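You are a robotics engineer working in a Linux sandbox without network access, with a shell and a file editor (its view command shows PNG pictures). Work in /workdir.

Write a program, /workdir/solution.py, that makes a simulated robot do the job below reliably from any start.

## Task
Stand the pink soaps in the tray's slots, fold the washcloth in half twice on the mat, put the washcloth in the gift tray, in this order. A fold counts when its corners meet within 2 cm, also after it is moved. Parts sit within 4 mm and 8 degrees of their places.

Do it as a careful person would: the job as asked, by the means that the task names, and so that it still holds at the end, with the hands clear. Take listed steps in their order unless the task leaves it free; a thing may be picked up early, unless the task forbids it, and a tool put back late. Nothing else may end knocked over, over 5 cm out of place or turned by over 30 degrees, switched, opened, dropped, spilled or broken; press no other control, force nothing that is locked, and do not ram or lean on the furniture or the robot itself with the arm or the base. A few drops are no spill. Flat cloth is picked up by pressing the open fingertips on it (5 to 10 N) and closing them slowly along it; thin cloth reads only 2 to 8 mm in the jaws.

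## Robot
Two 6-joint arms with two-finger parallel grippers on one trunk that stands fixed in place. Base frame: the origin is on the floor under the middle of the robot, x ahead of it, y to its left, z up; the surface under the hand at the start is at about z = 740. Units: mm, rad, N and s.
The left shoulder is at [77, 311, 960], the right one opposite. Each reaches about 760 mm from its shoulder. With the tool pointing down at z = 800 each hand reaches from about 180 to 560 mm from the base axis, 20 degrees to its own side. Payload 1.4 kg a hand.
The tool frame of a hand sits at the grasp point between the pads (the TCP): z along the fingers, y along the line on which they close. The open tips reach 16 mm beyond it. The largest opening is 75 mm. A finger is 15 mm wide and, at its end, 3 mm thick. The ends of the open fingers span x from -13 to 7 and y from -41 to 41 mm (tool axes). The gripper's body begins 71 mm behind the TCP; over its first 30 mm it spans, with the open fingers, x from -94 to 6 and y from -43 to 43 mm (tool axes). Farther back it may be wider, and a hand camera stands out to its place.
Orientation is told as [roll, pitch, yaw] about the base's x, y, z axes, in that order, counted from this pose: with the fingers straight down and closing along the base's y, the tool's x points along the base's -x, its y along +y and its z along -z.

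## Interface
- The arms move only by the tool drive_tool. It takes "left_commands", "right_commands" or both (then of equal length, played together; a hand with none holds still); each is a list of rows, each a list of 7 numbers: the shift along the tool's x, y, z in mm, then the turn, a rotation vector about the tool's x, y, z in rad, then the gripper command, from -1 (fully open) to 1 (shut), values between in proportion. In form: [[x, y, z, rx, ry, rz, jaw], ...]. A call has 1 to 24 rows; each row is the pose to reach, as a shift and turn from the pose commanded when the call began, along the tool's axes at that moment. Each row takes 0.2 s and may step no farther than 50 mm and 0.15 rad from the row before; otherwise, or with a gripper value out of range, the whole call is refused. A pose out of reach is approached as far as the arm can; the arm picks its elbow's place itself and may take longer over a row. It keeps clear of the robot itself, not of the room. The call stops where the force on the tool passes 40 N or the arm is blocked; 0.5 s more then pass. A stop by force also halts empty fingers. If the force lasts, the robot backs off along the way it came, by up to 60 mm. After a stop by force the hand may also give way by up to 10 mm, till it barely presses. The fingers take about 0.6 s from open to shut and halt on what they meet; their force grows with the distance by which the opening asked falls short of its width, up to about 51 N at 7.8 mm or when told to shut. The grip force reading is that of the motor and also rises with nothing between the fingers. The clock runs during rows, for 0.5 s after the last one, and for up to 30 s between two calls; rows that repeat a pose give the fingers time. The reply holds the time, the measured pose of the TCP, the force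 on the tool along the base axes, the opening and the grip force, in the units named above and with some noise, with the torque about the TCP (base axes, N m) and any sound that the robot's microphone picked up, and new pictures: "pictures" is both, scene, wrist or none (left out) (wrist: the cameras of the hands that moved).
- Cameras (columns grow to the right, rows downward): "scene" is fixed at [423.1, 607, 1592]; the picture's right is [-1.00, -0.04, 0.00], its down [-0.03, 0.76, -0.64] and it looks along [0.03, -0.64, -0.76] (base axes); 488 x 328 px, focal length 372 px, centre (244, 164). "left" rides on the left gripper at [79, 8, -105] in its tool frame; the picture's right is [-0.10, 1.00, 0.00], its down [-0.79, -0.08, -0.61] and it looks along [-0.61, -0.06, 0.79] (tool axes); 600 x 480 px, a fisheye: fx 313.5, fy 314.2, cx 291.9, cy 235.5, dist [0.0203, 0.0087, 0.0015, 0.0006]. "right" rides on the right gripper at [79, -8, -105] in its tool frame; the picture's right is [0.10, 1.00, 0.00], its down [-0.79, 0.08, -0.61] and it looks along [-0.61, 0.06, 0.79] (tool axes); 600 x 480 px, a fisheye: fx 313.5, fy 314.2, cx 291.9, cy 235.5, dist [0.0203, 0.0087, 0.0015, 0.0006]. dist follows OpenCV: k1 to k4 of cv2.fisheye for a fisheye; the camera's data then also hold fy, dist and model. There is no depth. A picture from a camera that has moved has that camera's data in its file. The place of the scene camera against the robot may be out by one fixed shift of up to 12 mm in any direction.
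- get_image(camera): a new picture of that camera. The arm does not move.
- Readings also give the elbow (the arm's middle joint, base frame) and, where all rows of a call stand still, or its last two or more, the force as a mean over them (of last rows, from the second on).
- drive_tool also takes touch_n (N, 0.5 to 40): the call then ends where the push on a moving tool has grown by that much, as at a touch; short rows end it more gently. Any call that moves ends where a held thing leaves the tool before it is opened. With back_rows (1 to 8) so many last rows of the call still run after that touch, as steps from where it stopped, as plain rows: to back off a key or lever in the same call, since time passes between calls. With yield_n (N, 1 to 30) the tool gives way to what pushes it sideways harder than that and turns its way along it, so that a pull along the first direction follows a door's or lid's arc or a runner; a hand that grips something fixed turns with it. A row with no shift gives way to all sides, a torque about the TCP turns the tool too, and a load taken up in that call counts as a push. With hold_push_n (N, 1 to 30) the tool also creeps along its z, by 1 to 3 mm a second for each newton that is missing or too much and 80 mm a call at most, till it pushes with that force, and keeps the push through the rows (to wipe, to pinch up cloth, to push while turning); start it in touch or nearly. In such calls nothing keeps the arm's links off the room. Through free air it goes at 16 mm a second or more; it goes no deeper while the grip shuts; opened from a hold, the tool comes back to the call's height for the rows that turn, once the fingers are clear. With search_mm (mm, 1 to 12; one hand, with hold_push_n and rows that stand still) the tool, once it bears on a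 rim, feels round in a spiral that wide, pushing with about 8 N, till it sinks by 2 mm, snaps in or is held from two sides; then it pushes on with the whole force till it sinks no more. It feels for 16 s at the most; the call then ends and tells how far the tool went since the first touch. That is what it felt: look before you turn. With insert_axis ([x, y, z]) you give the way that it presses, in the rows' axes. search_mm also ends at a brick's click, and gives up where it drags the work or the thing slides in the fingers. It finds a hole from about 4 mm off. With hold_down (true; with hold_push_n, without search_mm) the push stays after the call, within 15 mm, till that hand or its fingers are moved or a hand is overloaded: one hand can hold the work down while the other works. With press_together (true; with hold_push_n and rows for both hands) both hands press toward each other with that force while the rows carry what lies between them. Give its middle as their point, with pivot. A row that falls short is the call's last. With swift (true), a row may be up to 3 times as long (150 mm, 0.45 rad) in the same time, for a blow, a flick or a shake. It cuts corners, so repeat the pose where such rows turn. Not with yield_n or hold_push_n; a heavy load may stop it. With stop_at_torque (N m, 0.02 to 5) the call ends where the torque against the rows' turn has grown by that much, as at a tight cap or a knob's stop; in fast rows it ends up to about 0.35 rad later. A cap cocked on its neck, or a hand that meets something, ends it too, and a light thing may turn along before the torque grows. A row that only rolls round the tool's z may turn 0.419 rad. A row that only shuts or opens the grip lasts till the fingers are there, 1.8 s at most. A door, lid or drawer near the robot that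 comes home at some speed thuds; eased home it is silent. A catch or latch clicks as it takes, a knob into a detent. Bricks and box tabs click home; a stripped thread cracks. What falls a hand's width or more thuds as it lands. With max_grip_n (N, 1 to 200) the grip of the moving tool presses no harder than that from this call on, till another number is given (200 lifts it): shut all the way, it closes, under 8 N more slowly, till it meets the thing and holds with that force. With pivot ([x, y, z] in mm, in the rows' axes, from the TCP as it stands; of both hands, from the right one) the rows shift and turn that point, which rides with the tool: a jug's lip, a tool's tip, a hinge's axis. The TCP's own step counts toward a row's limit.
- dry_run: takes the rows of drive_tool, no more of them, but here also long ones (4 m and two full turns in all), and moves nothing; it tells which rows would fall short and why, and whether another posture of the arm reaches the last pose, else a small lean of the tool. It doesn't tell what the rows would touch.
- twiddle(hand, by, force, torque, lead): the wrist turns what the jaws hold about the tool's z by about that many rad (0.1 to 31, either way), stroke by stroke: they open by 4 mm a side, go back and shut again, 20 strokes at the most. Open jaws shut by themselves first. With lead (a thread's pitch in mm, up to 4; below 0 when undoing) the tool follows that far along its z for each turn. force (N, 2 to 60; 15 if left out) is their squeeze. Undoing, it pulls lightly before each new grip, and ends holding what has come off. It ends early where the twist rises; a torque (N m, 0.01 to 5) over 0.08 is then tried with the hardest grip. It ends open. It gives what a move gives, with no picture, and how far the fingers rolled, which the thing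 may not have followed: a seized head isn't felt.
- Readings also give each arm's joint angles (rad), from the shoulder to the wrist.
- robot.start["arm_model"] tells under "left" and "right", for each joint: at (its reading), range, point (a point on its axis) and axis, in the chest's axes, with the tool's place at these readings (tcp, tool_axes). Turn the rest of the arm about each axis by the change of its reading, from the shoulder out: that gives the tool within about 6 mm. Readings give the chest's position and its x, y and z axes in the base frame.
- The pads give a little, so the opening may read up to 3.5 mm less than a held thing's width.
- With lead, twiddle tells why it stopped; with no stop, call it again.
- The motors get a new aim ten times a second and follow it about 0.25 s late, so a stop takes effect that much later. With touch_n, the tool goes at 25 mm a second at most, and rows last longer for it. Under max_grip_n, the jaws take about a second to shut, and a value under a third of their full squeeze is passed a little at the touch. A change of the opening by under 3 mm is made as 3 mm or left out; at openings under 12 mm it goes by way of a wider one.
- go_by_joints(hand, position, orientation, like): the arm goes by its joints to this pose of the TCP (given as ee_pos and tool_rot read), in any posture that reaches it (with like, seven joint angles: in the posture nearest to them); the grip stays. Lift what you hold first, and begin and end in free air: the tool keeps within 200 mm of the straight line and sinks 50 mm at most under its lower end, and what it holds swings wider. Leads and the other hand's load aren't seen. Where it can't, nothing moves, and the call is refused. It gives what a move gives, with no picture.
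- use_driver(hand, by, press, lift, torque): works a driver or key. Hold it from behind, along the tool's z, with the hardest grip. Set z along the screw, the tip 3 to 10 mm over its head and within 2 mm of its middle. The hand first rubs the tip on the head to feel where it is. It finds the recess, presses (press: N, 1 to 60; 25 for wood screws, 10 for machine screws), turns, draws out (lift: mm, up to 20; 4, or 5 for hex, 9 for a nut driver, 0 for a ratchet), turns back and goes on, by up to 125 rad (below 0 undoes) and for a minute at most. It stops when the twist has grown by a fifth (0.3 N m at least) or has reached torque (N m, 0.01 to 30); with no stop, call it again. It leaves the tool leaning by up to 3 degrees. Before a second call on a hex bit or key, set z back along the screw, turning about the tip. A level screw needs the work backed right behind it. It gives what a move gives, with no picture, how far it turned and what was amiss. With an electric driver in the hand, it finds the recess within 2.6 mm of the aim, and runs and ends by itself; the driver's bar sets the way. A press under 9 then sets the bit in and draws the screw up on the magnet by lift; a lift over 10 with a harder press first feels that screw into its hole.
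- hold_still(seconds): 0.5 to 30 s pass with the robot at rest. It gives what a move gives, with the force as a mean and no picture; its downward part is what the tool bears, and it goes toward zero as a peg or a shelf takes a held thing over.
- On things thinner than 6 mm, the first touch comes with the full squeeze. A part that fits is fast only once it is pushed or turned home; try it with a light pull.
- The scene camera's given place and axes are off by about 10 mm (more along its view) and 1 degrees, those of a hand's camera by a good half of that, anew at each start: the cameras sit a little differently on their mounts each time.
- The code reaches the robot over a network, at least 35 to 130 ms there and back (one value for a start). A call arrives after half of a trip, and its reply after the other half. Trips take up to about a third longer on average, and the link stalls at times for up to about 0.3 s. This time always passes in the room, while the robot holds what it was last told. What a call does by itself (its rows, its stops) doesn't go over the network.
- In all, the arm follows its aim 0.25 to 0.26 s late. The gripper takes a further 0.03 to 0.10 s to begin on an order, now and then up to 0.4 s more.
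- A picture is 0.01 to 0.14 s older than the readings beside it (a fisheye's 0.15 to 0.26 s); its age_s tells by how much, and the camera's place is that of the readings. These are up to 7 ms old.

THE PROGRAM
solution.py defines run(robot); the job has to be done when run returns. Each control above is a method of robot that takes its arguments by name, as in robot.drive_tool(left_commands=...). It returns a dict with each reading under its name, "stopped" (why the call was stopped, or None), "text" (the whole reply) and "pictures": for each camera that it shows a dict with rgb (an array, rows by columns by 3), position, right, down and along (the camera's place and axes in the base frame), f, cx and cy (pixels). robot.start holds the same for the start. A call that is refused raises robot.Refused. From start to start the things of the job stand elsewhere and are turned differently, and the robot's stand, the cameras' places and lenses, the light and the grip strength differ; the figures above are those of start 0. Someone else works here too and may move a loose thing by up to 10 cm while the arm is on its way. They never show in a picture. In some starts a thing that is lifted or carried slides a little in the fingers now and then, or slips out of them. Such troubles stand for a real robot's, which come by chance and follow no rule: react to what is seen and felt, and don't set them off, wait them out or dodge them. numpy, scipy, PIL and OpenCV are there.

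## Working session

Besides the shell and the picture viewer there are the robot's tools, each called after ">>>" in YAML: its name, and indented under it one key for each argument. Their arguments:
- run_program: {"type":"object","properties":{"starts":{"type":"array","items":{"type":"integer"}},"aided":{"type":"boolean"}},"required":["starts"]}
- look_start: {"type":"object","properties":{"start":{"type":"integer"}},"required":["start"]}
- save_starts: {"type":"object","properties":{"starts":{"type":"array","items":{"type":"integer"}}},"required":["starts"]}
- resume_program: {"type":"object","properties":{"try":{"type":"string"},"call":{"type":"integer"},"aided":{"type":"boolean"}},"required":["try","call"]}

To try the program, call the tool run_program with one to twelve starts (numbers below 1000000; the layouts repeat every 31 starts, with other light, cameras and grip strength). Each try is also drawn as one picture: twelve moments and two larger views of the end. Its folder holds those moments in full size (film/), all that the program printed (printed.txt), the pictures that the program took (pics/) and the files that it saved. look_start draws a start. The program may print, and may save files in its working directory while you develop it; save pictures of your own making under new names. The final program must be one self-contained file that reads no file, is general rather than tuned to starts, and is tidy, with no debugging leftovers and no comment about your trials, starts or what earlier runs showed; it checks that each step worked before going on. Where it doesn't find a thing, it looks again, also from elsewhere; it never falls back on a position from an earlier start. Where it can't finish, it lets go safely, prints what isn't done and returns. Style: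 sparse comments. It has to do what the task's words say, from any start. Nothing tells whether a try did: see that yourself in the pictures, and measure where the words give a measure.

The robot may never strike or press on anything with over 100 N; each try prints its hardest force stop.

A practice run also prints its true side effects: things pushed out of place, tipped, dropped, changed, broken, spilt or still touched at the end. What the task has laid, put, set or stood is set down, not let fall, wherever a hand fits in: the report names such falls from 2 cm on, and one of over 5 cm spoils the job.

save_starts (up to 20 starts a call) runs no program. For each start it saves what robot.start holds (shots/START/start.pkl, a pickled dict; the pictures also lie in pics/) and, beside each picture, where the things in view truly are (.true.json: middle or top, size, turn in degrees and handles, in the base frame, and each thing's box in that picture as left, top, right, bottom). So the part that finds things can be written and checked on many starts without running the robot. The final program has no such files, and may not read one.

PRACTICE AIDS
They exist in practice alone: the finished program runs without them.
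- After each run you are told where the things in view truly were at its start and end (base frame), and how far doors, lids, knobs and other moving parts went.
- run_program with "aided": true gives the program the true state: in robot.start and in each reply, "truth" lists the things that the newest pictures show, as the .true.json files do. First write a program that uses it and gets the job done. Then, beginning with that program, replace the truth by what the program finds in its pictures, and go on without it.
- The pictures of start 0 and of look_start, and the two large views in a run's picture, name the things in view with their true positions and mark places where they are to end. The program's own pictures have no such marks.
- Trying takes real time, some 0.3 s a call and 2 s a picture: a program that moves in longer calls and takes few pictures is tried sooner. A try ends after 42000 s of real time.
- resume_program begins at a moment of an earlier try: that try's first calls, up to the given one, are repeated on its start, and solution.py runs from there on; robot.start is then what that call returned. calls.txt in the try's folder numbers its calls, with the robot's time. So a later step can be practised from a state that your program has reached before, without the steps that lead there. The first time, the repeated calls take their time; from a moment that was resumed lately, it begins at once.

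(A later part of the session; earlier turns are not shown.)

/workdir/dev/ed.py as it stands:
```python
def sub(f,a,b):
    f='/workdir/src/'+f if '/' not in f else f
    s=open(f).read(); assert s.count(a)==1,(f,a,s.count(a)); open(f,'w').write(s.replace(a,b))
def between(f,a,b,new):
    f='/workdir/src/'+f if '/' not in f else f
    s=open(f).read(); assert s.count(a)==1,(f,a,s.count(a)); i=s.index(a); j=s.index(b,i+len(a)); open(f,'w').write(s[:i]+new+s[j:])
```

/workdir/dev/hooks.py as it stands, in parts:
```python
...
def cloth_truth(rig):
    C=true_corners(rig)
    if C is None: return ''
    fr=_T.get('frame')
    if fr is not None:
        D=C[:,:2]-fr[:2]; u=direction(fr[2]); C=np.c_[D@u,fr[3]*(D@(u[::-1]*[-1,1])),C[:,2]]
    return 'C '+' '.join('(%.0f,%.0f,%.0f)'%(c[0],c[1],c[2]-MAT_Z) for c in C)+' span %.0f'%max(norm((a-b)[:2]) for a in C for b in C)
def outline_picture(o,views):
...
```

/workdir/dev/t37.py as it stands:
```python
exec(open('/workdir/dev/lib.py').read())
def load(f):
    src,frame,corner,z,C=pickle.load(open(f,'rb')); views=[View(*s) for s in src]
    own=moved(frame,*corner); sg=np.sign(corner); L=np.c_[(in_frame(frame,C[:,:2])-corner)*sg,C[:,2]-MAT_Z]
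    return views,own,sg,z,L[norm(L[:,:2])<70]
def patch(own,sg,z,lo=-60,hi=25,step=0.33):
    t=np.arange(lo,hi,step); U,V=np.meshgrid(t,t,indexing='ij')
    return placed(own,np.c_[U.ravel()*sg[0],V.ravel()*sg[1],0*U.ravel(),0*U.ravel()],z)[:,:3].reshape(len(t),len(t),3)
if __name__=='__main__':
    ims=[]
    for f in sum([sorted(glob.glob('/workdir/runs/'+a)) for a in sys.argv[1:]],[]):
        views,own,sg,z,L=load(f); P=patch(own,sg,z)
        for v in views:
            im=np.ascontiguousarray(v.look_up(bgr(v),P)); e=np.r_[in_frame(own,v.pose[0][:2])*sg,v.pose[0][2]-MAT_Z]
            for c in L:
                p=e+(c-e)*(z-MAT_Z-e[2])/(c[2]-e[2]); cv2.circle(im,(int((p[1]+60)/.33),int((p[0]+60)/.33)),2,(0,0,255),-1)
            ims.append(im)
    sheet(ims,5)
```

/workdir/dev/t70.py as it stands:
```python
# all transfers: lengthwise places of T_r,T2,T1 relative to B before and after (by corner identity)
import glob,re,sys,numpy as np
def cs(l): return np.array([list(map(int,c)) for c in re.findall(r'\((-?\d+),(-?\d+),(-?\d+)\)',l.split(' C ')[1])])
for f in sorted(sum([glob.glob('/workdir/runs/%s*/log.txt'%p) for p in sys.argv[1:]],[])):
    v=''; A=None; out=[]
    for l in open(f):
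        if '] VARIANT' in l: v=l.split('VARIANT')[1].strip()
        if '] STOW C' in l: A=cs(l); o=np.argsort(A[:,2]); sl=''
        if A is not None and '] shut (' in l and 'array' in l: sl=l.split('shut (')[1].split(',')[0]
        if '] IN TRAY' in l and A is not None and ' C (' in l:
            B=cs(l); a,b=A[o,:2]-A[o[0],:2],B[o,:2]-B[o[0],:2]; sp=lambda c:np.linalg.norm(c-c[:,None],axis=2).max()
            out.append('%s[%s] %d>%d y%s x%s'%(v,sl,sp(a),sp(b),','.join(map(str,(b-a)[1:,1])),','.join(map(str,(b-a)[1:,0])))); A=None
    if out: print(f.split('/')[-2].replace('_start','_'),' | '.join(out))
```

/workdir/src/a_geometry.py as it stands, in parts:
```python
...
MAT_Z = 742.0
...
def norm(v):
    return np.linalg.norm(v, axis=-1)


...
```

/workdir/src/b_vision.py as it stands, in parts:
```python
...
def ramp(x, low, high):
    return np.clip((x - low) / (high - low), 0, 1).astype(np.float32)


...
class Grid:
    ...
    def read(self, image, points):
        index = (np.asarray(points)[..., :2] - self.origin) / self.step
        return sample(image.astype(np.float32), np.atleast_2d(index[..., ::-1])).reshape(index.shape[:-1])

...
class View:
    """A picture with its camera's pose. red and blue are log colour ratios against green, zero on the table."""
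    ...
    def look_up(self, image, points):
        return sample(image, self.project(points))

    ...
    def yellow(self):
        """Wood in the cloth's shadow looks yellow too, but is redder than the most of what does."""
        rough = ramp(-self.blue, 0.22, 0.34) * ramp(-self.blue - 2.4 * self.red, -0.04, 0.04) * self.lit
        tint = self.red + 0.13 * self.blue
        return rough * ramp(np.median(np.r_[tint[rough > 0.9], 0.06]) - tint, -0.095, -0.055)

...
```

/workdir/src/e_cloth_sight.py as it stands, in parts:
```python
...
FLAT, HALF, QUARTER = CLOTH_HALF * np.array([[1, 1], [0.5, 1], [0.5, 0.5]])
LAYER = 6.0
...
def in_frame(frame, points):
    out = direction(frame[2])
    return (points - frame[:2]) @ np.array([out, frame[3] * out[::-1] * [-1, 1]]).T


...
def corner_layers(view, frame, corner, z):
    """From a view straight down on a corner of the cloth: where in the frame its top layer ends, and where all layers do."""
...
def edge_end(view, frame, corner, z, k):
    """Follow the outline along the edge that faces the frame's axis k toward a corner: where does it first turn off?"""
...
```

```bash
cd /workdir && cat > dev/t81.py <<'EOF'
import re,sys,glob,numpy as np
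np.set_printoptions(precision=1,suppress=True,linewidth=200)
rows=[]
for d in sorted(sum((glob.glob('/workdir/runs/%s_*'%r) for r in sys.argv[1:]),[])):
    try: L=open(d+'/log.txt').read().split('\n')
    except: continue
    n=0
    for l in L:
        if '] HALF' in l: n=0; first=True
        if 'folded?' in l: fl=l
        m=re.search(r'seen \[(.*?)\] \[(.*?)\] ledges (\S+) (\S+) true (.*)',l)
        if m:
            top,bot=[np.array(m.group(i).split(),float) for i in (1,2)]
            T=[np.array(t.split(','),float) for t in re.findall(r'\((.*?)\)',m.group(5))]
            if len(T)!=2: continue
            # which is the top: the nearer to the seen top
            if np.linalg.norm(T[0][:2]-top)+3<np.linalg.norm(T[1][:2]-top) and T[1][2]-T[0][2]<5: T=T[::-1]
            rows.append([n//2,n%2,top[0],bot[0],T[1][0],T[0][0],float(m.group(3)),float(m.group(4)),T[1][2],T[0][2]])
            if n<2 or abs(bot[0]-T[0][0])>4: print(d[-11:],n//2,'AB'[n%2],'top %.1f (%.0f) bottom %.1f (%.0f) err %.1f ledges %s %s sum %.0f z %.0f %.0f'%(top[0],T[1][0],bot[0],T[0][0],bot[0]-T[0][0],m.group(3),m.group(4),top[0]+T[0][0],T[0][2],T[1][2]))
            n+=1
R=np.array(rows); F=R[R[:,0]==0]
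s=F[:,2]+F[:,5]; print('sum',len(s),s.mean(),s.std(),np.percentile(s,[5,25,50,75,95]))
EOF
python3 dev/t81.py 075 079
```

```text
075_start34 0 A top -64.7 (-60) bottom -65.1 (-62) err -3.1 ledges -1.1 7.8 sum -127 z 3 18
075_start34 0 B top -47.8 (-45) bottom -64.6 (-64) err -0.6 ledges 16.8 0.0 sum -112 z 4 18
075_start37 0 A top -68.9 (-65) bottom -65.1 (-66) err 0.9 ledges -0.0 0.0 sum -135 z 3 8
075_start37 0 B top -69.7 (-66) bottom -62.1 (-61) err -1.1 ledges -0.0 1.8 sum -131 z 4 7
075_start45 0 A top -65.9 (-66) bottom -55.6 (-60) err 4.4 ledges -0.0 0.5 sum -126 z 3 16
075_start45 0 B top -66.7 (-67) bottom -60.9 (-60) err -0.9 ledges -0.2 -0.0 sum -127 z 3 10
075_start53 0 A top -68.9 (-67) bottom -62.1 (-63) err 0.9 ledges -0.0 1.7 sum -132 z 4 9
075_start53 0 B top -54.0 (-52) bottom -65.9 (-64) err -1.9 ledges 11.9 0.0 sum -118 z 3 14
079_start55 0 A top -63.7 (-65) bottom -59.4 (-50) err -9.4 ledges -0.0 1.4 sum -114 z 3 7
079_start55 0 B top -62.6 (-61) bottom -57.1 (-59) err 1.9 ledges -0.6 -0.0 sum -122 z 5 19
079_start55 0 A top -61.8 (-62) bottom -54.6 (-53) err -1.6 ledges -0.0 0.0 sum -115 z 3 12
079_start55 0 B top -64.6 (-65) bottom -61.6 (-56) err -5.6 ledges -0.0 0.1 sum -121 z 1 7
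079_start62 0 A top -71.4 (-70) bottom -65.9 (-61) err -4.9 ledges -0.0 0.0 sum -132 z 3 8
079_start62 0 B top -69.8 (-71) bottom -68.1 (-55) err -13.1 ledges -0.0 -0.0 sum -125 z 1 5
079_start62 1 B top -68.6 (-69) bottom -69.1 (-55) err -14.1 ledges -0.3 -0.4 sum -124 z 1 2
079_start62 2 B top -66.9 (-70) bottom -67.9 (-55) err -12.9 ledges -0.0 -0.0 sum -122 z 1 3
079_start62 3 B top -67.4 (-69) bottom -69.1 (-55) err -14.1 ledges -0.0 -0.0 sum -122 z 1 2
079_start62 4 B top -67.4 (-69) bottom -68.1 (-55) err -13.1 ledges -0.0 0.4 sum -122 z 1 2
079_start62 5 B top -68.6 (-69) bottom -68.4 (-54) err -14.4 ledges -0.0 -0.0 sum -123 z 1 2
079_start64 0 A top -60.0 (-59) bottom -56.4 (-54) err -2.4 ledges 0.0 12.7 sum -114 z 3 10
079_start64 0 B top -52.3 (-51) bottom -66.2 (-66) err -0.2 ledges 13.9 -0.0 sum -118 z 4 14
079_start64 1 B top -66.6 (-66) bottom -72.1 (-68) err -4.1 ledges 1.9 0.1 sum -135 z 3 13
079_start64 0 A top -59.2 (-61) bottom -62.5 (-58) err -4.5 ledges 3.3 6.5 sum -117 z 12 26
079_start64 0 B top -50.9 (-48) bottom -63.1 (-63) err -0.1 ledges 12.2 -0.0 sum -114 z 2 6
079_start71 0 A top -66.2 (-67) bottom -68.1 (-69) err 0.9 ledges -0.0 -0.2 sum -135 z 1 12
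079_start71 0 B top -65.6 (-65) bottom -57.9 (-57) err -0.9 ledges 0.1 0.4 sum -123 z 2 14
079_start71 2 B top -60.2 (-60) bottom -52.9 (-57) err 4.1 ledges -0.0 -0.0 sum -117 z 2 12
079_start73 0 A top -53.2 (-50) bottom -64.0 (-62) err -2.0 ledges 10.8 0.2 sum -115 z 3 8
079_start73 0 B top -57.8 (-59) bottom -65.3 (-66) err 0.7 ledges 7.4 0.4 sum -124 z 3 12
079_start73 0 A top -59.1 (-57) bottom -65.3 (-62) err -3.3 ledges 6.2 6.6 sum -121 z 3 9
079_start73 0 B top -59.7 (-61) bottom -63.7 (-65) err 1.3 ledges 4.0 0.0 sum -125 z 3 12
079_start73 0 A top -50.1 (-47) bottom -61.8 (-60) err -1.8 ledges 11.6 0.0 sum -110 z 4 9
079_start73 0 B top -50.5 (-51) bottom -61.5 (-62) err 0.5 ledges 11.0 -0.2 sum -112 z 6 9
079_start73 0 A top -49.9 (-47) bottom -64.9 (-63) err -1.9 ledges 15.0 1.0 sum -113 z 3 12
079_start73 0 B top -63.5 (-65) bottom -60.6 (-61) err 0.4 ledges -0.0 8.1 sum -124 z 3 14
079_start73 0 A top -63.8 (-62) bottom -60.9 (-57) err -3.9 ledges -0.0 0.2 sum -121 z 3 7
079_start73 0 B top -68.3 (-69) bottom -62.1 (-64) err 1.9 ledges -0.0 -0.1 sum -132 z 3 7
079_start73 1 A top -67.0 (-65) bottom -62.4 (-57) err -5.4 ledges -0.0 3.3 sum -124 z 3 6
079_start73 3 A top -52.8 (-50) bottom -60.2 (-56) err -4.2 ledges 7.4 6.8 sum -109 z 3 9
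079_start73 0 A top -49.4 (-47) bottom -62.3 (-63) err 0.7 ledges 12.9 0.1 sum -112 z 3 22
079_start73 0 B top -66.9 (-68) bottom -61.4 (-63) err 1.6 ledges 0.4 3.0 sum -130 z 4 13
079_start77 0 A top -45.3 (-47) bottom -57.3 (-60) err 2.7 ledges 12.0 0.4 sum -105 z 3 8
079_start77 0 B top -62.3 (-60) bottom -58.6 (-59) err 0.4 ledges 0.1 9.2 sum -121 z 7 14
sum 34 -121.25 7.670004601578496 [-133.3 -126.5 -121.2 -114.2 -111.2]
```

```bash
cd /workdir && cat dev/t75.py; python3 dev/t75.py 075 079 2>&1 | cut -c1-170 | head -130
```

```text
# strokes: what was asked, how the corners moved
import glob,re,sys,numpy as np
def cs(l): return np.array([list(map(int,c)) for c in re.findall(r'\((-?\d+),(-?\d+),(-?\d+)\)',l.split(' C ')[1])])
num=r'-?\d+\.?\d*'
H=[];Q=[]
for f in sorted(sum([glob.glob('/workdir/runs/%s*/log.txt'%p) for p in sys.argv[1:]],[])):
    A=None
    for l in open(f):
        if ' C (' not in l: continue
        if '] HALF' in l or '] QUARTER' in l or '] IN TRAY' in l:
            A=cs(l); kind=l.split('] ')[1].split()[0]
            if kind=='HALF':
                m=[i for i in range(4) if A[i,1]<0]; p=[i for i in range(4) if A[i,1]>0]
                if len(m)!=2: A=None; continue
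                o=sorted(m,key=lambda i:A[i,2])+sorted(p,key=lambda i:A[i,2])
            else: o=np.argsort(A[:,2])
        if '] stroked' in l and A is not None:
            v=np.array(re.findall(num,l.split('stroked')[1].split(' C ')[0]),float); B=cs(l); d=(B-A)[o,:2]; A=B
            s='%s at %4d ask (%3d,%3d) '%(f.split('/')[-2].replace('_start','_').ljust(6),v[1],v[2],v[3])
            if kind=='HALF':
                near,far=(d[1]-d[0],d[3]-d[2]) if v[1]<0 else (d[3]-d[2],d[1]-d[0]); H.append(s+'near (%3d,%3d) far (%3d,%3d) B %d'%(*near,*far,np.abs(d[[0,2]]).max()))
            else: Q.append(s+kind[:2]+' '+' '.join('(%3d,%3d)'%tuple(x) for x in d))
print('\n'.join(H)); print('\n'.join(Q))
075_34 at  -80 ask (-22, -7) near (-12, -3) far ( -1, -3) B 5
075_37 at  -92 ask (  0,-21) near (  4,-15) far ( -8,-19) B 1
075_37 at   92 ask ( 16,  4) near (  6,  6) far ( -1,  4) B 1
075_37 at  -92 ask ( 13, -6) near (  0,  0) far (  1,  0) B 1
075_45 at  -92 ask (  0,-19) near (  1, -9) far ( -2,-10) B 0
075_45 at   92 ask ( 17, -3) near (  9,  4) far (  0,  4) B 1
075_45 at  -92 ask (  0, -9) near (  1, -4) far ( -2, -3) B 0
075_45 at  -92 ask ( 17, -4) near (  5,  1) far (  0,  0) B 0
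075_53 at  -92 ask (-15,-16) near (-12,-11) far ( -3,-11) B 0
075_53 at   92 ask ( 15,  1) near (  6,  3) far ( -1,  3) B 2
079_55 at  -92 ask (  0,-21) near (  1,-13) far ( -7,-14) B 0
079_55 at   92 ask ( 31,  1) near ( 21,  7) far ( -1,  8) B 1
079_55 at  -92 ask (  0,-12) near (  1, -3) far ( -3, -1) B 0
079_55 at  -92 ask (  0,-11) near (  0, -1) far (  0,  0) B 0
079_55 at  -92 ask (  0,-10) near (  0,  0) far (  0,  0) B 0
079_55 at  -84 ask (  0,-22) near (  4,-12) far ( -6,-13) B 5
079_55 at   92 ask ( 24, -3) near ( 15,  4) far (  0,  6) B 8
079_55 at  -84 ask (  0,-12) near (  2, -5) far ( -6, -4) B 0
079_55 at   92 ask ( 14, -3) near (  5,  2) far ( -1,  1) B 2
079_62 at  -84 ask (  0,-22) near (  2,-10) far ( -5,-15) B 2
079_62 at   92 ask ( 23, -1) near ( 10,  4) far ( -1,  0) B 1
079_62 at  -84 ask (  0,-11) near (  1,  0) far ( -1, -1) B 1
079_62 at  -84 ask (  0,-10) near (  0,  0) far (  0,  0) B 1
079_62 at  -84 ask (  0, -9) near (  0, -1) far (  0, -1) B 0
079_64 at  -84 ask (-19, -4) near (-13,  0) far (  0,  0) B 2
079_64 at  -88 ask (-16,-13) near (-10, -4) far ( -2, -6) B 1
079_64 at   92 ask ( 15, -5) near (  4,  1) far ( -1, -1) B 1
079_71 at  -92 ask (  0,-23) near (  1,-14) far ( -5,-14) B 0
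079_71 at  -92 ask ( 14, -5) near (  3,  0) far (  0,  0) B 0
079_71 at  -92 ask ( 15, -4) near (  5,  1) far ( -2, -2) B 2
079_73 at  -92 ask ( -8,-22) near ( -1, -4) far ( -7, -8) B 2
079_73 at  -92 ask ( -3,-15) near (  2, -7) far ( -3, -7) B 0
079_73 at  -92 ask (-13,-21) near ( -5,-12) far ( -6,-10) B 1
079_73 at  -92 ask (  0,-30) near (  1, -7) far ( -4, -7) B 1
079_73 at  -92 ask (  0,-22) near (  4,-13) far (-12,-14) B 1
079_73 at  -92 ask (  0,-22) near (  1, -5) far ( -3, -5) B 1
079_73 at  -92 ask (  0,-18) near (  3, -9) far ( -5,-15) B 0
079_73 at   92 ask ( 23,  3) near ( 13,  8) far ( -1,  3) B 1
079_73 at  -92 ask (  0,-14) near (  1,  0) far (  1, -3) B 1
079_73 at  -92 ask (  0,-26) near (  3,-17) far ( -9,-19) B 3
079_77 at  -92 ask (  0,-32) near (  4,-17) far (-15,-21) B 1
079_77 at  -92 ask (  0, -9) near (  1, -2) far ( -2, -2) B 0
075_34 at  -21 ask (-14,-10) IN (-12,-10) (-13, -9) (-13, -9) (-12, -9)
075_34 at  -26 ask ( -9,-14) IN ( -1, -6) ( -1, -7) ( -6,-11) ( -9,-11)
075_37 at  -28 ask (  8,-16) IN (  5,-15) (  6,-14) (  6,-14) (  7,-14)
075_37 at  -27 ask (  9,-15) IN (  9,-14) (  9,-14) (  8,-15) (  7,-14)
075_45 at  -30 ask (  0,-10) QU (  0,  0) (  0, -1) ( -2, -5) ( -1, -7)
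075_53 at   14 ask (  2, 14) QU (  0,  0) (  1,  1) (  2,  8) (  0,  9)
079_55 at  -29 ask ( -4,-18) QU (  0,  0) (  0, -4) (  0, -7) ( -2, -9)
079_55 at  -28 ask (  4,-11) QU (  0,  0) ( -1, -1) (  0, -2) ( -1, -2)
079_55 at  -28 ask ( -9,-18) QU (  1, -1) ( -2, -4) ( -3, -7) ( -3, -7)
079_55 at  -28 ask ( -4, -8) QU (  0,  0) (  0,  0) ( -1,  0) ( -4, -3)
079_62 at  -29 ask ( -5,-14) QU (  0, -1) ( -2, -3) ( -2, -3) ( -3, -8)
079_62 at  -29 ask (  3, -9) QU (  0,  0) (  0,  0) (  0, -3) ( -3, -2)
079_64 at  -26 ask ( -8,-11) QU (  0,  0) ( -1, -2) (  0, -2) ( -2, -3)
079_64 at  -29 ask ( -4,-12) QU (  0,  0) (  0,  0) ( -1, -1) ( -2, -3)
079_64 at  -30 ask ( -1,-10) QU (  0,  0) (  0, -3) ( -2, -3) ( -3, -3)
079_64 at  -30 ask (  3,-20) QU (  0,  0) (  1, -4) (  2, -7) (  2,-14)
079_73 at  -20 ask (-13, -9) QU (  0,  0) ( -1, -1) ( -5, -4) ( -7, -4)
079_73 at  -30 ask (  1, -9) QU (  0,  0) (  0, -1) (  0, -1) ( -1, -1)
079_73 at  -30 ask (  0,-13) QU (  0,  0) ( -1, -4) (  0, -6) (  2, -7)
079_73 at  -30 ask ( -1,-20) QU ( -1, -1) (  0, -4) (  1,-10) (  1,-13)
079_73 at  -29 ask ( -7,-22) QU (  0, -1) (  0, -2) ( -3,-12) ( -1,-15)
079_73 at  -28 ask ( -4, -8) QU ( -1, -1) (  0,  0) (  0, -2) (  1, -3)
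079_73 at  -24 ask ( -7, -8) QU (  0,  0) (  0, -1) ( -2, -2) ( -2, -3)
079_77 at  -23 ask ( -9, -8) QU ( -1, -1) (  0, -2) ( -1, -5) ( -1, -4)
```

```bash
cd /workdir && python3 dev/t73.py 075 079 2>&1 | cut -c1-200; python3 dev/t70.py 074 075 079 2>&1 | cut -c1-200; cat dev/t73.py
```

```text
075_34  r 1, 0     h-1 ledge stay   7 carry  13 far -2.4 | press  2.0 z 3.4 F 6.9 slide -4.6 w 6.7 | stay   4 | Tr   8 T2-T1  15 T1  -8 x [5 6 6] was 7 1 span 16
075_37  r -1, 0    h-1 ledge stay   6 carry   9 far -3.2 | press  1.6 z 3.8 F 6.5 slide -4.8 w 7.6 | stay   4 | Tr   4 T2-T1  13 T1  -9 x [-1  2 -2] was -2 0 span 13
075_45  r 1, 0     h+1 ledge stay   7 carry  12 far -1.3 | press  3.1 z 2.0 F 5.0 slide -2.0 w 6.6 | stay   7 | Tr   7 T2-T1  11 T1 -14 x [-1  0  0] was 0 -1 span 21
075_53  r 13, 0    h-1 ledge stay   8 carry  10 far -1.9 | press -0.9 z 2.8 F 7.3 slide -2.5 w 8.1 | stay   5 | Tr   5 T2-T1  12 T1   4 x [-2  3  0] was -1 0 span 16
079_55  l -57, 10  h-1 ledge stay  10 carry  11 far -4.6 | press  2.2 z 4.6 F 6.5 slide -4.0 w 6.5 | stay  10 | Tr   9 T2-T1   3 T1 -17 x [-1 -3  2] was -1 -4 span 26
079_55  l -42, 10  h-1 ledge stay  10 carry  13 far -3.3 | press  0.5 z 4.9 F 6.7 slide -10.3 w 6.5 | stay   7 | Tr   8 T2-T1  15 T1 -14 x [-3 -1  3] was -4 -1 span 22
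079_62  r 1, 30    h-1 ledge stay  11 carry  11 far -2.4 | press  1.1 z 6.5 F 8.5 slide -5.3 w 6.0 | stay  11 | Tr  11 T2-T1   6 T1 -12 x [-13 -18 -10] was -14 -6 span 23
079_64  r 1, 20    h-1 ledge stay  11 carry  11 far -2.2 | press  1.1 z 5.8 F 8.9 slide -6.8 w 6.3 | stay  10 | Tr  10 T2-T1   5 T1 -13 x [3 0 6] was 4 -5 span 23
079_64  r 5, 20    h-1 ledge stay   9 carry  13 far -3.5 | press  2.2 z 5.7 F 8.6 slide -3.8 w 7.0 | stay   7 | Tr   7 T2-T1   9 T1 -14 x [ 4 -2  0] was 4 -1 span 21
079_71  l -32, 10  h-1 ledge stay  14 carry  16 far -0.4 | press  0.8 z 5.0 F 7.4 slide -0.4 w 6.6 | stay  13 | Tr  14 T2-T1   6 T1   9 x [2 1 6] was 2 -6 span 15
079_73  r -0, 0    h-1 ledge stay  12 carry  14 far -0.7 | press  0.3 z 3.3 F 6.4 slide -6.7 w 6.8 | stay   9 | Tr   9 T2-T1  13 T1 -10 x [6 6 6] was 7 3 span 19
079_73  r -0, 0    h-1 ledge stay  10 carry  12 far -1.7 | press  0.1 z 3.4 F 7.6 slide -4.4 w 8.4 | stay   6 | Tr   7 T2-T1  14 T1  -9 x [6 8 0] was 6 7 span 17
079_73  r 14, 0    h-1 ledge stay   8 carry  12 far -3.2 | press  1.6 z 3.5 F 7.5 slide -3.4 w 7.6 | stay   5 | Tr   6 T2-T1  13 T1 -15 x [ 0 -2 -3] was 1 0 span 21
079_73  r 15, 0    h-1 ledge stay  10 carry  11 far -2.3 | press  1.9 z 3.4 F 6.9 slide  1.6 w 7.6 | stay   9 | Tr   8 T2-T1   4 T1 -18 x [-2  2  1] was 0 2 span 26
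079_73  r -2, 0    h-1 ledge stay  11 carry  17 far -0.4 | press  1.6 z 3.1 F 8.0 slide -2.9 w 6.5 | stay   8 | Tr   8 T2-T1  12 T1  -6 x [-3 10  6] was -1 6 span 16
079_77  l 2, 0     h+1 ledge stay  10 carry  12 far -2.1 | press -1.0 z 2.5 F 5.4 slide -5.6 w 6.5 | stay   9 | Tr   8 T2-T1   4 T1  -9 x [2 0 6] was 4 -4 span 17
075_34 [8.9] 16>18 y5,9,7 x-4,0,1
075_37 [11.8] 13>16 y1,5,3 x0,-7,-6
075_45 [9.4] 14>17 y-2,0,1 x9,9,14
075_53 [12.7] 12>15 y6,3,6 x-2,-3,-4
079_55 [8.9] 16>12 y2,-2,-5 x-2,-1,1
079_62 [9.2] 20>20 y5,-1,4 x1,0,-1
079_64 [8.9] 12>13 y2,-5,-3 x2,5,9
079_71 [9.0] 15>12 y3,3,6 x0,0,-2
079_77 [9.0] 14>17 y2,4,5 x1,2,5
# second folds: ledges before, slide of the hand, result
import glob,re,sys,numpy as np
def cs(l): return np.array([list(map(int,c)) for c in re.findall(r'\((-?\d+),(-?\d+),(-?\d+)\)',l.split(' C ')[1])])
num=r'-?\d+\.?\d*(?:e-?\d+)?'
for f in sorted(sum([glob.glob('/workdir/runs/%s*/log.txt'%p) for p in sys.argv[1:]],[])):
    A=None; arm=''
    for l in open(f):
        if '  plan' in l: arm=re.findall(r"\('(\w+)', \[\[(.*?)\]",l); arm=arm and arm[0][0][0]+' '+arm[0][1].replace('.0','')
        if '] FOLD 2' in l and ' C (' in l:
            A=cs(l); fr=np.array(l.split('FOLD 2 [')[1].split(']')[0].split(),float); far=float(l.split('FOLD 2 [')[1].split(']')[1].split()[0]); who=arm
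            st=[i for i in range(4) if A[i,1]<0]; ca=[i for i in range(4) if A[i,1]>0]
            if len(st)!=2: A=None; continue
            B,Tr=sorted(st,key=lambda i:A[i,2]); T1,T2=sorted(ca,key=lambda i:A[i,2]); out=np.array([-np.sin(fr[2]),np.cos(fr[2])])*fr[3]; S=None
        if A is not None and '] pressed' in l: p=np.array(re.findall(num,l.split('pressed')[1]),float)
        if A is not None and '] shut (' in l: v=np.array(re.findall(num,l.split('shut (')[1].split(' C ')[0]),float); S=cs(l)
        if A is not None and S is not None and '] QUARTER' in l:
            Q=cs(l); sp=np.linalg.norm(Q[:,None,:2]-Q[:,:2],axis=2).max()
            print(f.split('/')[-2].replace('_start','_').ljust(7),who.ljust(10),'h%+d'%fr[3],'ledge stay %3d carry %3d'%(A[B,1]-A[Tr,1],A[T1,1]-A[T2,1]),'far %4.1f'%far,'| press %4.1f z%4.1f F%4.1f slide %4.1f w%4.1f'%(p[:2]@out,p[2],p[3],v[1:3]@out,v[0]),'| stay %3d'%(S[B,1]-S[Tr,1]),'| Tr %3d T2-T1 %3d T1 %3d'%(Q[B,1]-Q[Tr,1],Q[T1,1]-Q[T2,1],Q[B,1]-Q[T1,1]),'x',(Q[[Tr,T2,T1],0]-Q[B,0]),'was',A[Tr,0]-A[B,0],A[T2,0]-A[T1,0],'span %d'%sp); A=None
```

```bash
cd /workdir && grep -c "can't be made out" runs/07[59]*/log.txt; grep -B4 "can't be made out" runs/079_start73/log.txt | cut -c1-200; grep -B1 "spread [3-9][0-9]\." runs/07[59]*/log.txt | cut -c1-250; cat dev/t43.py; ls runs/079_start73 | grep corner | head -20
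```

```text
runs/075_start34/log.txt:0
runs/075_start37/log.txt:0
runs/075_start45/log.txt:0
runs/075_start53/log.txt:0
runs/079_start55/log.txt:0
runs/079_start62/log.txt:0
runs/079_start64/log.txt:0
runs/079_start71/log.txt:0
runs/079_start73/log.txt:3
runs/079_start77/log.txt:0
[421 861s]   tray? 0 3232
[430 878s] look [366.76 -10.03] 39010 True [0.79 0.8  0.8  1.33] C (-74,139,3) (-62,140,8) (-69,-136,12) (-76,-138,3) span 278
[430 878s]   folded? [366.12 -10.02  -0.02  -1.  ] [0.02 2.06 1.09 2.48] [[-3.0, 6.0], [1.0, 4.0], [-3.0, 3.0], [2.0, 3.0]]
[431 878s] HALF [366.13  -9.81  -0.02  -1.  ] C (-62,139,3) (-50,140,8) (-59,-136,12) (-66,-138,3) span 278
[434 882s] SURPRISE a corner of the washcloth can't be made out
--
[453 909s]    settle [-1.86  0.3  -2.56  0.16  0.39  0.07]
[455 912s] pressed [-0.  -0.9  7.   3.3]
[459 915s] stroked [-20. -92.] [ -8. -22.] short [-0.53 -0.03] z 8.01 [ 3.5 -4.3  1.1] C (-62,140,3) (-57,133,9) (-62,-140,18) (-68,-138,2) span 280
[464 923s]   seen [-57.7 130. ] [-63.1 137.6] ledges 5.3 7.7 true (-62,140,3) (-57,133,9)
[468 929s] SURPRISE a corner of the washcloth can't be made out
--
[1737 3238s]   plan <<run_path>.Task object at 0x7fa3193643d0> cost 0.69 0.00 [('left', [[40.0, 0.0], [40.0, 0.0]])]
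[1739 3244s]    settle [-0.94 -0.71  0.   -0.01  0.38  0.09]
[1741 3246s] pressed [-2.1  0.8 15.5  2.3]
[1745 3249s] stroked [-18. -28.] [-4. -8.] short [-0.04  0.17] z 18.00 [ 1.5 -0.9  0.4] C (-66,-63,22) (-67,-62,30) (-65,-64,3) (-68,-75,3) span 13
[1749 3253s] SURPRISE a corner of the washcloth can't be made out
runs/079_start77/log.txt-[578 1222s]   seen [-60.9 -59.9] [-66.3 -62.9] [-66.1 -24.1] [-63.1 -77.1] true (-67,-65,6) (-65,-73,17) (-67,-60,20) (-61,-56,30)
runs/079_start77/log.txt:[578 1222s]   spread 53.1
# rectified corner views with true corners (red) ; args: globs
exec(open('/workdir/dev/t37.py').read().split("if __name__")[0])
ims=[]
F=sum([sorted(glob.glob('/workdir/runs/'+a)) for a in sys.argv[2:]],[])
for f in eval('F[%s]'%sys.argv[1]):
    views,own,sg,z,L=load(f); P=patch(own,sg,z,-55,28,0.4); v=views[0]
    im=np.ascontiguousarray(v.look_up(bgr(v),P)); e=np.r_[in_frame(own,v.pose[0][:2])*sg,v.pose[0][2]-MAT_Z]
    y=v.look_up(v.yellow(),P)>0.5; im[y^ndimage.binary_erosion(y)]=(255,128,0)
    for c in L:
        p=e+(c-e)*(z-MAT_Z-e[2])/(c[2]-e[2]); cv2.circle(im,(int((p[1]+55)/.4),int((p[0]+55)/.4)),2,(0,0,255),-1)
    cv2.putText(im,f.split('/')[-2][:3]+f.split('/')[-1][:4]+' %.1f %.1f'%tuple(e[:2]/e[2]),(2,12),0,0.4,(0,0,0),1)
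    ims.append(im)
sheet(ims,min(8,len(ims)))
k058_corner.pkl
k061_corner.pkl
k062_corner.pkl
k063_corner.pkl
k064_corner.pkl
k067_corner.pkl
k068_corner.pkl
k069_corner.pkl
k070_corner.pkl
k073_corner.pkl
k074_corner.pkl
k075_corner.pkl
k079_corner.pkl
k083_corner.pkl
k105_corner.pkl
k106_corner.pkl
k107_corner.pkl
k108_corner.pkl
k111_corner.pkl
k112_corner.pkl
```

```bash
cd /workdir && ls runs/079_start73 | grep corner | tail -4; ls runs/079_start77 | grep corner; python3 dev/t43.py ':' '079_start73/k058_corner.pkl' '079_start73/k06[1-4]_corner.pkl' '079_start73/k07[345]_corner.pkl' '079_start77/k*_corner.pkl' '079_start73/k2[6-9]*_corner.pkl' && python3 -c "
import cv2; im=cv2.imread('/workdir/out/a.png'); print(im.shape)"
```

```text
k231_corner.pkl
k232_corner.pkl
k236_corner.pkl
k240_corner.pkl
k058_corner.pkl
k059_corner.pkl
k060_corner.pkl
k061_corner.pkl
k062_corner.pkl
k063_corner.pkl
k064_corner.pkl
k065_corner.pkl
k068_corner.pkl
k069_corner.pkl
k073_corner.pkl
(624, 1664, 3)
```

View /workdir/out/a.png

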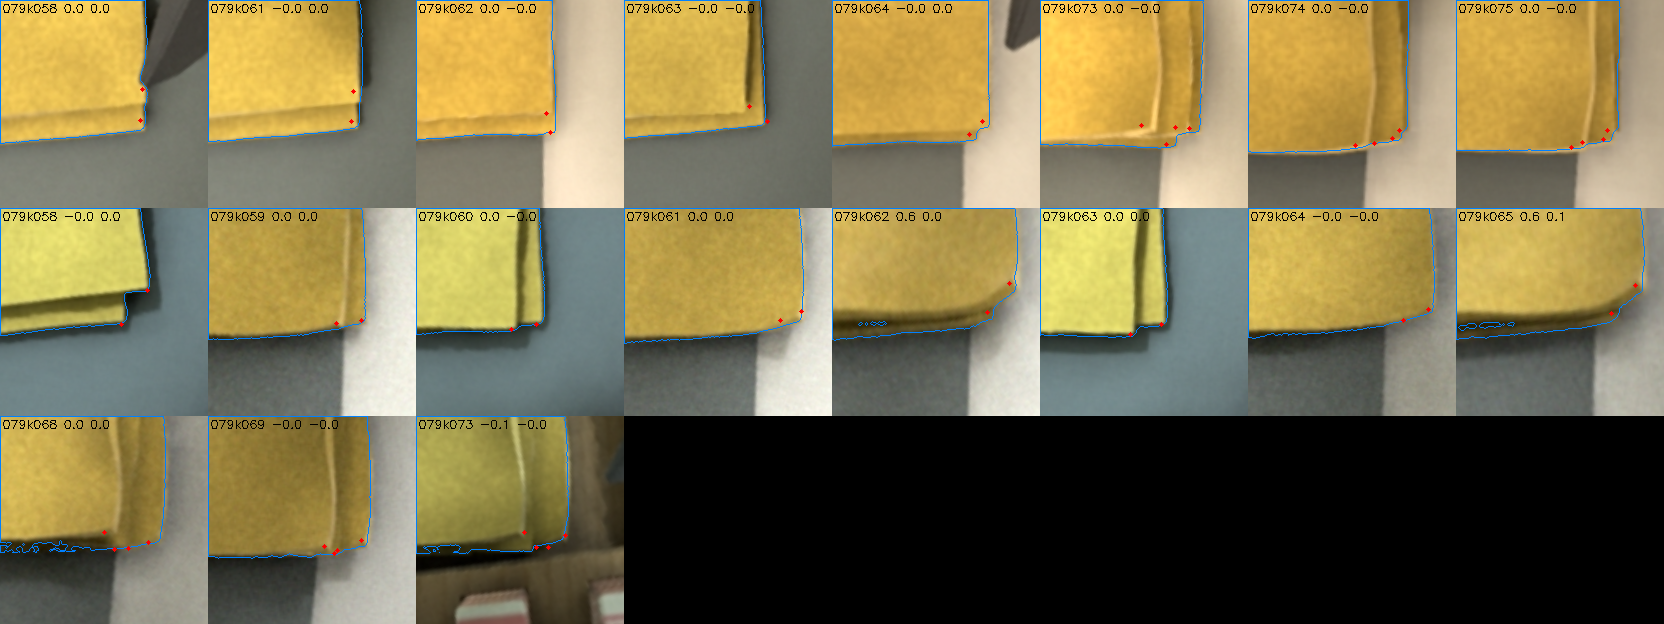

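```bash
cd /workdir && sed -n 1,125p src/b_vision.py; cat dev/t37.py | head -30
```

```text
# ---------------------------------------------------------------- pictures

def sample(image, pixels):
    pixels = np.asarray(pixels, np.float32)
    shape = pixels.shape[:-1]
    out = cv2.remap(image, pixels.reshape(-1, shape[-1], 2), None, cv2.INTER_LINEAR,
                    borderMode=cv2.BORDER_CONSTANT, borderValue=0)
    return out.reshape(shape + image.shape[2:])


def disc(radius):
    return cv2.getStructuringElement(cv2.MORPH_ELLIPSE, (2 * int(radius) + 1,) * 2)


def ramp(x, low, high):
    return np.clip((x - low) / (high - low), 0, 1).astype(np.float32)


def given_pose(picture):
    axes = np.array([picture["right"], picture["down"], picture["along"]], float).T
    return np.array(picture["position"], float), rot(rotvec(axes))


class Grid:
    """A level raster over the table, indexed by x and then y."""

    def __init__(self, centre, half, step):
        self.step = step
        self.origin = np.asarray(centre[:2], float) - half
        self.shape = tuple(np.round(2 * np.broadcast_to(half, 2) / step).astype(int) + 1)
        self.xy = self.origin + step * np.moveaxis(np.indices(self.shape), 0, -1)

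    def points(self, z):
        return np.dstack([self.xy, np.broadcast_to(float(z), self.shape)])

    def place(self, index):
        return self.origin + self.step * np.asarray(index, float)

    def read(self, image, points):
        index = (np.asarray(points)[..., :2] - self.origin) / self.step
        return sample(image.astype(np.float32), np.atleast_2d(index[..., ::-1])).reshape(index.shape[:-1])

    def box(self, pose, half):
        local = to_local(pose, self.points(pose[0][2]))
        return (np.abs(local[..., :2]) <= half[:2]).all(-1)


class Heap:
    """Something shapeless that covers the marked cells of a grid up to a height."""

    def __init__(self, grid, mask, top):
        self.grid, self.mask, self.top = grid, mask, top
        self.distance = ndimage.distance_transform_edt(~mask) * grid.step if mask.any() else np.full(grid.shape, 1e3)

    def gap(self, points):
        index = np.clip(np.round((points[..., :2] - self.grid.origin) / self.grid.step).astype(int), 0, np.array(self.grid.shape) - 1)
        beside, above = self.distance[index[..., 0], index[..., 1]], points[..., 2] - self.top
        return np.where(beside > 0, np.hypot(beside, np.maximum(above, 0)), above)


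class View:
    """A picture with its camera's pose. red and blue are log colour ratios against green, zero on the table."""

    def __init__(self, picture, pose, white=None, hidden=None):
        self.pose = pose
        self.focal = np.array([picture["f"], picture.get("fy", picture["f"])], float)
        self.centre = np.array([picture["cx"], picture["cy"]], float)
        self.dist = picture.get("dist")
        rgb = picture["rgb"].astype(np.float32)
        smooth = np.log(cv2.GaussianBlur(rgb, (0, 0), 0.8) + 2)
        chroma = smooth[..., [0, 2]] - smooth[..., 1:2]
        self.rgb = cv2.GaussianBlur(rgb, (0, 0), 0.5)
        self.grey = self.rgb.mean(2)
        self.level = np.percentile(self.grey, 85)
        self.white = self.table_colour(chroma) if white is None else white
        self.red, self.blue = np.moveaxis((chroma - self.white).astype(np.float32), 2, 0)
        self.open = np.float32(ndimage.binary_fill_holes(self.grey > 0.06 * self.level) & (True if hidden is None else ~hidden))
        self.lit = ramp(self.grey, 0.1 * self.level, 0.2 * self.level)

    def unmasked(self):
        view = copy.copy(self)
        view.open = np.ones_like(self.open)
        return view

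    def without(self, boxes):
        view = copy.copy(self)
        view.open = self.open.copy()
        for box in boxes:
            cv2.fillConvexPoly(view.open, cv2.convexHull(np.int32(self.project(Box(box.pose, box.half + 3).corners()))), 0)
        return view

    def table_colour(self, chroma):
        pixels = self.project(Grid((500, -50), np.array([250, 450]), 8).points(TABLE_Z))
        grey, colour = sample(self.grey, pixels).ravel(), sample(chroma, pixels).reshape(-1, 2)
        plain = (grey > 5) & (colour[:, 1] > -0.35) & (colour[:, 0] - colour[:, 1] < 0.45)
        return np.median(colour[plain & (grey >= np.percentile(grey[plain], 60))], axis=0)

    def bend(self, angle):
        k, s = self.dist, angle * angle
        return 1 + s * (k[0] + s * (k[1] + s * (k[2] + s * k[3])))

    def project(self, points):
        X = to_local(self.pose, points)
        if self.dist is None:
            return X[..., :2] / np.maximum(X[..., 2:], 1e-3) * self.focal + self.centre
        radius = norm(X[..., :2]) + 1e-9
        angle = np.arctan2(radius, X[..., 2])
        return X[..., :2] * (angle * self.bend(angle) / radius)[..., None] * self.focal + self.centre

    def rays(self, pixels):
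        m = (np.asarray(pixels, float) - self.centre) / self.focal
        radius = norm(m) + 1e-9
        angle = np.arctan(radius)
        if self.dist is not None:
            for _ in range(8):
                angle = radius / self.bend(angle)
        local = np.concatenate([m * (np.sin(angle) / radius)[..., None], np.cos(angle)[..., None]], -1)
        return local @ self.pose[1].T

    def on_plane(self, pixels, z):
        rays = self.rays(pixels)
        return self.pose[0] + rays * ((z - self.pose[0][2]) / np.minimum(rays[..., 2], -1e-3))[..., None]

    def look_up(self, image, points):
        return sample(image, self.project(points))
exec(open('/workdir/dev/lib.py').read())
def load(f):
    src,frame,corner,z,C=pickle.load(open(f,'rb')); views=[View(*s) for s in src]
    own=moved(frame,*corner); sg=np.sign(corner); L=np.c_[(in_frame(frame,C[:,:2])-corner)*sg,C[:,2]-MAT_Z]
    return views,own,sg,z,L[norm(L[:,:2])<70]
def patch(own,sg,z,lo=-60,hi=25,step=0.33):
    t=np.arange(lo,hi,step); U,V=np.meshgrid(t,t,indexing='ij')
    return placed(own,np.c_[U.ravel()*sg[0],V.ravel()*sg[1],0*U.ravel(),0*U.ravel()],z)[:,:3].reshape(len(t),len(t),3)
if __name__=='__main__':
    ims=[]
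    for f in sum([sorted(glob.glob('/workdir/runs/'+a)) for a in sys.argv[1:]],[]):
        views,own,sg,z,L=load(f); P=patch(own,sg,z)
        for v in views:
            im=np.ascontiguousarray(v.look_up(bgr(v),P)); e=np.r_[in_frame(own,v.pose[0][:2])*sg,v.pose[0][2]-MAT_Z]
            for c in L:
                p=e+(c-e)*(z-MAT_Z-e[2])/(c[2]-e[2]); cv2.circle(im,(int((p[1]+60)/.33),int((p[0]+60)/.33)),2,(0,0,255),-1)
            ims.append(im)
    sheet(ims,5)
```

```bash
cd /workdir && sed -n 125,160p src/b_vision.py; cat > dev/t82.py <<'EOF'
exec(open('/workdir/dev/t37.py').read().split("if __name__")[0])
for f in sys.argv[1:]:
    views,own,sg,z,L=load('/workdir/runs/'+f); v=views[0]
    P=patch(own,sg,z,-40,20,1.0)[28:56,4]
    print(f,v.level)
    for name in ('grey','red','blue'): print(name,v.look_up(getattr(v,name),P[None])[0].round(2))
    print('yellow',v.look_up(v.yellow(),P[None])[0].round(2))
EOF
python3 dev/t82.py 079_start77/k068_corner.pkl 079_start77/k073_corner.pkl
```

```text
        return sample(image, self.project(points))

    def sees(self, points):
        return self.look_up(self.open, points) > 0.9

    def wood(self):
        hue = -self.blue / np.maximum(self.red, 0.02)
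        return ramp(self.red, 0.1, 0.16) * ramp(hue, 0.8, 1.1) * ramp(-hue, -2.7, -2.3) * self.lit

    def yellow(self):
        """Wood in the cloth's shadow looks yellow too, but is redder than the most of what does."""
        rough = ramp(-self.blue, 0.22, 0.34) * ramp(-self.blue - 2.4 * self.red, -0.04, 0.04) * self.lit
        tint = self.red + 0.13 * self.blue
        return rough * ramp(np.median(np.r_[tint[rough > 0.9], 0.06]) - tint, -0.095, -0.055)

    def green(self):
        return ramp(-self.red, 0.14, 0.22) * self.lit

    def pink(self):
        return ramp(self.red + 0.8 * self.blue, 0.05, 0.13) * ramp(self.red, 0.08, 0.14) * self.lit

    def pinkness(self):
        return np.maximum(self.red + 0.8 * self.blue, 0) * self.lit

    def plain(self):
        return ramp(-np.abs(self.red + 0.02), -0.13, -0.08) * ramp(-np.abs(self.blue), -0.18, -0.12) * self.lit


# ---------------------------------------------------------------- fitting outlines

def outline(corners, step, inset=2.0):
    """Points along a closed outline, and its direction at each."""
    points, directions = [], []
    for a, b in zip(corners, np.roll(corners, -1, axis=0)):
        length = norm(b - a)
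        along = np.linspace(inset, length - inset, max(int(length / step), 2))
079_start77/k068_corner.pkl 145.99648
grey [115.42 112.22 110.13 107.12 108.79  88.99  50.45  32.43  19.09  17.85  19.4   18.63  15.72  19.21  24.3   27.02  27.73  27.56  33.52  36.81  36.41  36.74  40.7   48.99  55.76  58.84  59.49  59.84]
red [ 0.14  0.14  0.14  0.15  0.14  0.14  0.15  0.14  0.2   0.23  0.2   0.1   0.01 -0.04 -0.01 -0.01 -0.04 -0.06 -0.03 -0.02 -0.04 -0.05 -0.04 -0.06 -0.05 -0.06 -0.08 -0.07]
blue [-0.67 -0.68 -0.68 -0.68 -0.61 -0.57 -0.66 -0.81 -1.22 -1.24 -0.8  -0.5  -0.28 -0.15 -0.11 -0.13 -0.16 -0.16 -0.09 -0.06 -0.06 -0.05 -0.02 -0.02 -0.    0.   -0.01 -0.  ]
yellow [1.   1.   1.   1.   1.   1.   1.   0.93 0.31 0.22 0.33 0.28 0.03 0.   0.   0.   0.   0.   0.   0.   0.   0.   0.   0.   0.   0.   0.   0.  ]
079_start77/k073_corner.pkl 154.99965
grey [89.5  86.85 85.21 86.74 85.47 82.83 82.02 70.67 42.5  27.19 26.27 26.5  21.42  6.87  2.32  2.12  3.73 20.49 36.9  53.01 59.15 57.2  55.56 53.11 50.79 48.61 46.25 44.98]
red [0.15 0.16 0.16 0.16 0.16 0.15 0.15 0.15 0.16 0.17 0.17 0.16 0.17 0.23 0.32 0.26 0.18 0.16 0.19 0.21 0.22 0.23 0.24 0.24 0.24 0.23 0.23 0.25]
blue [-0.71 -0.71 -0.72 -0.71 -0.71 -0.72 -0.67 -0.62 -0.72 -0.95 -0.95 -0.82 -0.79 -0.96 -0.76 -0.58 -0.54 -0.39 -0.35 -0.35 -0.37 -0.41 -0.4  -0.4  -0.4  -0.4  -0.4  -0.39]
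yellow [1.   1.   1.   1.   1.   1.   1.   1.   1.   0.75 0.69 0.71 0.42 0.   0.   0.   0.   0.12 0.   0.   0.   0.   0.   0.   0.   0.   0.   0.  ]
```

```bash
cd /workdir && cat > dev/t83.py <<'EOF'
# quarter corner views: measured against true
exec(open('/workdir/dev/t37.py').read().split("if __name__")[0])
E=[]
for f in sum([sorted(glob.glob('/workdir/runs/%s*/k*_corner.pkl'%a)) for a in sys.argv[1:]],[]):
    src,frame,corner,z,C=pickle.load(open(f,'rb'))
    if C is None or abs(corner[1])>100: continue
    view=View(*src[0]); L=np.c_[in_frame(frame,C[:,:2]),C[:,2]-MAT_Z]; L=L[np.argsort(L[:,2])]
    try:
        top,(side,end)=corner_layers(view,frame,corner,z)[0],(edge_end(view,frame,corner,z-LAYER,k) for k in (0,1))
    except Surprise as s: print(f[14:],s); continue
    P=np.array([top,L[0,:2],side,end]); sp=norm(P-P[:,None]).max(); tr=norm(L[:,None,:2]-L[:,:2]).max()
    T1=L[np.argmax(L[:,1]+0.3*L[:,2])]; far=L[L[:,1].argmin()]
    E.append([*(top-T1[:2]),*(end-far[:2]),sp-tr,T1[2],z-MAT_Z])
    if abs(sp-tr)>3.2: print(f[14:-11],'z%.0f'%(z-MAT_Z),'spread %.1f true %.1f'%(sp,tr),'top',top.round(),'side',side.round(),'end',end.round(),'|',' '.join('(%.0f,%.0f,%.0f)'%tuple(c) for c in L))
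E=np.array(E); print(len(E)); print(np.percentile(E,[5,25,50,75,95],axis=0).round(1))
EOF
python3 dev/t83.py 073 074 075 079; python3 - <<'EOF'
exec(open('/workdir/dev/ed.py').read())
sub('/workdir/src/b_vision.py',"""        rough = ramp(-self.blue, 0.22, 0.34) * ramp(-self.blue - 2.4 * self.red, -0.04, 0.04) * self.lit
""","""        shaded = ramp(self.grey, 0.05 * self.level, 0.1 * self.level) * ramp(-self.blue, 0.45, 0.6)
        rough = ramp(-self.blue, 0.22, 0.34) * ramp(-self.blue - 2.4 * self.red, -0.04, 0.04) * np.maximum(self.lit, shaded)
""")
EOF
python3 dev/t83.py 073 074 075 079
```

```text
073_start31/k076_corner.pkl a corner of the washcloth can't be made out
073_start36/k049 z18 spread 11.8 true 16.1 top [-66. -62.] side [-69. -66.] end [-63. -73.] | (-66,-66,4) (-60,-72,16) (-57,-74,22) (-65,-59,28)
073_start36/k058 z23 spread 25.7 true 20.0 top [-74. -42.] side [-75. -43.] end [-68. -65.] | (-67,-66,31) (-61,-61,34) (-72,-47,37) (-58,-61,45)
075_start34/k048 z18 spread 12.5 true 16.0 top [-59. -63.] side [-65. -68.] end [-59. -76.] | (-63,-66,3) (-58,-74,11) (-57,-73,16) (-57,-58,28)
075_start45/k052 z18 spread 16.8 true 21.0 top [-61. -60.] side [-61. -77.] end [-61. -76.] | (-62,-67,3) (-63,-74,6) (-62,-64,17) (-62,-53,32)
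079_start62/k066 z18 spread 19.3 true 23.2 top [-66. -63.] side [-72. -66.] end [-67. -82.] | (-54,-71,1) (-67,-82,3) (-72,-65,13) (-64,-59,25)
079_start73/k074 z18 spread 14.5 true 18.8 top [-71. -60.] side [-69. -74.] end [-69. -74.] | (-71,-65,3) (-66,-75,10) (-70,-72,20) (-72,-57,33)
079_start73/k075 z18 spread 11.2 true 16.1 top [-72. -66.] side [-69. -75.] end [-69. -76.] | (-71,-65,3) (-66,-75,9) (-70,-73,19) (-73,-60,32)
079_start73/k083 z18 spread 11.1 true 16.1 top [-70. -64.] side [-67. -75.] end [-67. -75.] | (-69,-64,3) (-63,-74,9) (-67,-72,19) (-70,-60,32)
079_start73/k210_corner.pkl a corner of the washcloth can't be made out
079_start77/k068 z18 spread 53.1 true 17.1 top [-61. -60.] side [-66. -24.] end [-63. -77.] | (-67,-65,6) (-65,-73,17) (-67,-60,20) (-61,-56,30)
68
[[-3.4 -5.5 -5.4 -4.5 -4.3 22.  18. ]
 [-1.7 -4.  -1.7 -2.3 -1.7 25.  18. ]
 [ 0.  -2.2 -0.8 -0.6 -1.1 28.  18. ]
 [ 1.2 -0.8  0.3  0.5  0.2 31.  18. ]
 [ 3.1  0.9  1.7  3.2  2.8 34.6 23.1]]
073_start31/k076_corner.pkl a corner of the washcloth can't be made out
073_start36/k049 z18 spread 11.8 true 16.1 top [-66. -62.] side [-69. -66.] end [-63. -73.] | (-66,-66,4) (-60,-72,16) (-57,-74,22) (-65,-59,28)
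073_start36/k058 z23 spread 25.7 true 20.0 top [-74. -42.] side [-75. -43.] end [-68. -65.] | (-67,-66,31) (-61,-61,34) (-72,-47,37) (-58,-61,45)
075_start34/k048 z18 spread 12.5 true 16.0 top [-59. -63.] side [-65. -68.] end [-59. -76.] | (-63,-66,3) (-58,-74,11) (-57,-73,16) (-57,-58,28)
075_start45/k052 z18 spread 16.8 true 21.0 top [-61. -60.] side [-61. -77.] end [-61. -76.] | (-62,-67,3) (-63,-74,6) (-62,-64,17) (-62,-53,32)
079_start62/k066 z18 spread 19.3 true 23.2 top [-66. -63.] side [-72. -66.] end [-67. -82.] | (-54,-71,1) (-67,-82,3) (-72,-65,13) (-64,-59,25)
079_start73/k074 z18 spread 14.5 true 18.8 top [-71. -60.] side [-69. -74.] end [-69. -74.] | (-71,-65,3) (-66,-75,10) (-70,-72,20) (-72,-57,33)
079_start73/k075 z18 spread 11.2 true 16.1 top [-72. -66.] side [-69. -75.] end [-69. -76.] | (-71,-65,3) (-66,-75,9) (-70,-73,19) (-73,-60,32)
079_start73/k083 z18 spread 11.1 true 16.1 top [-70. -64.] side [-67. -75.] end [-67. -75.] | (-69,-64,3) (-63,-74,9) (-67,-72,19) (-70,-60,32)
079_start73/k210_corner.pkl a corner of the washcloth can't be made out
68
[[-3.4 -5.5 -5.4 -4.5 -4.3 22.  18. ]
 [-1.8 -4.  -1.7 -2.3 -1.7 25.  18. ]
 [ 0.  -2.2 -0.8 -0.6 -1.1 28.  18. ]
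 [ 1.2 -0.8  0.3  0.4  0.3 31.  18. ]
 [ 3.1  0.9  1.7  2.7  2.4 34.6 23.1]]
```

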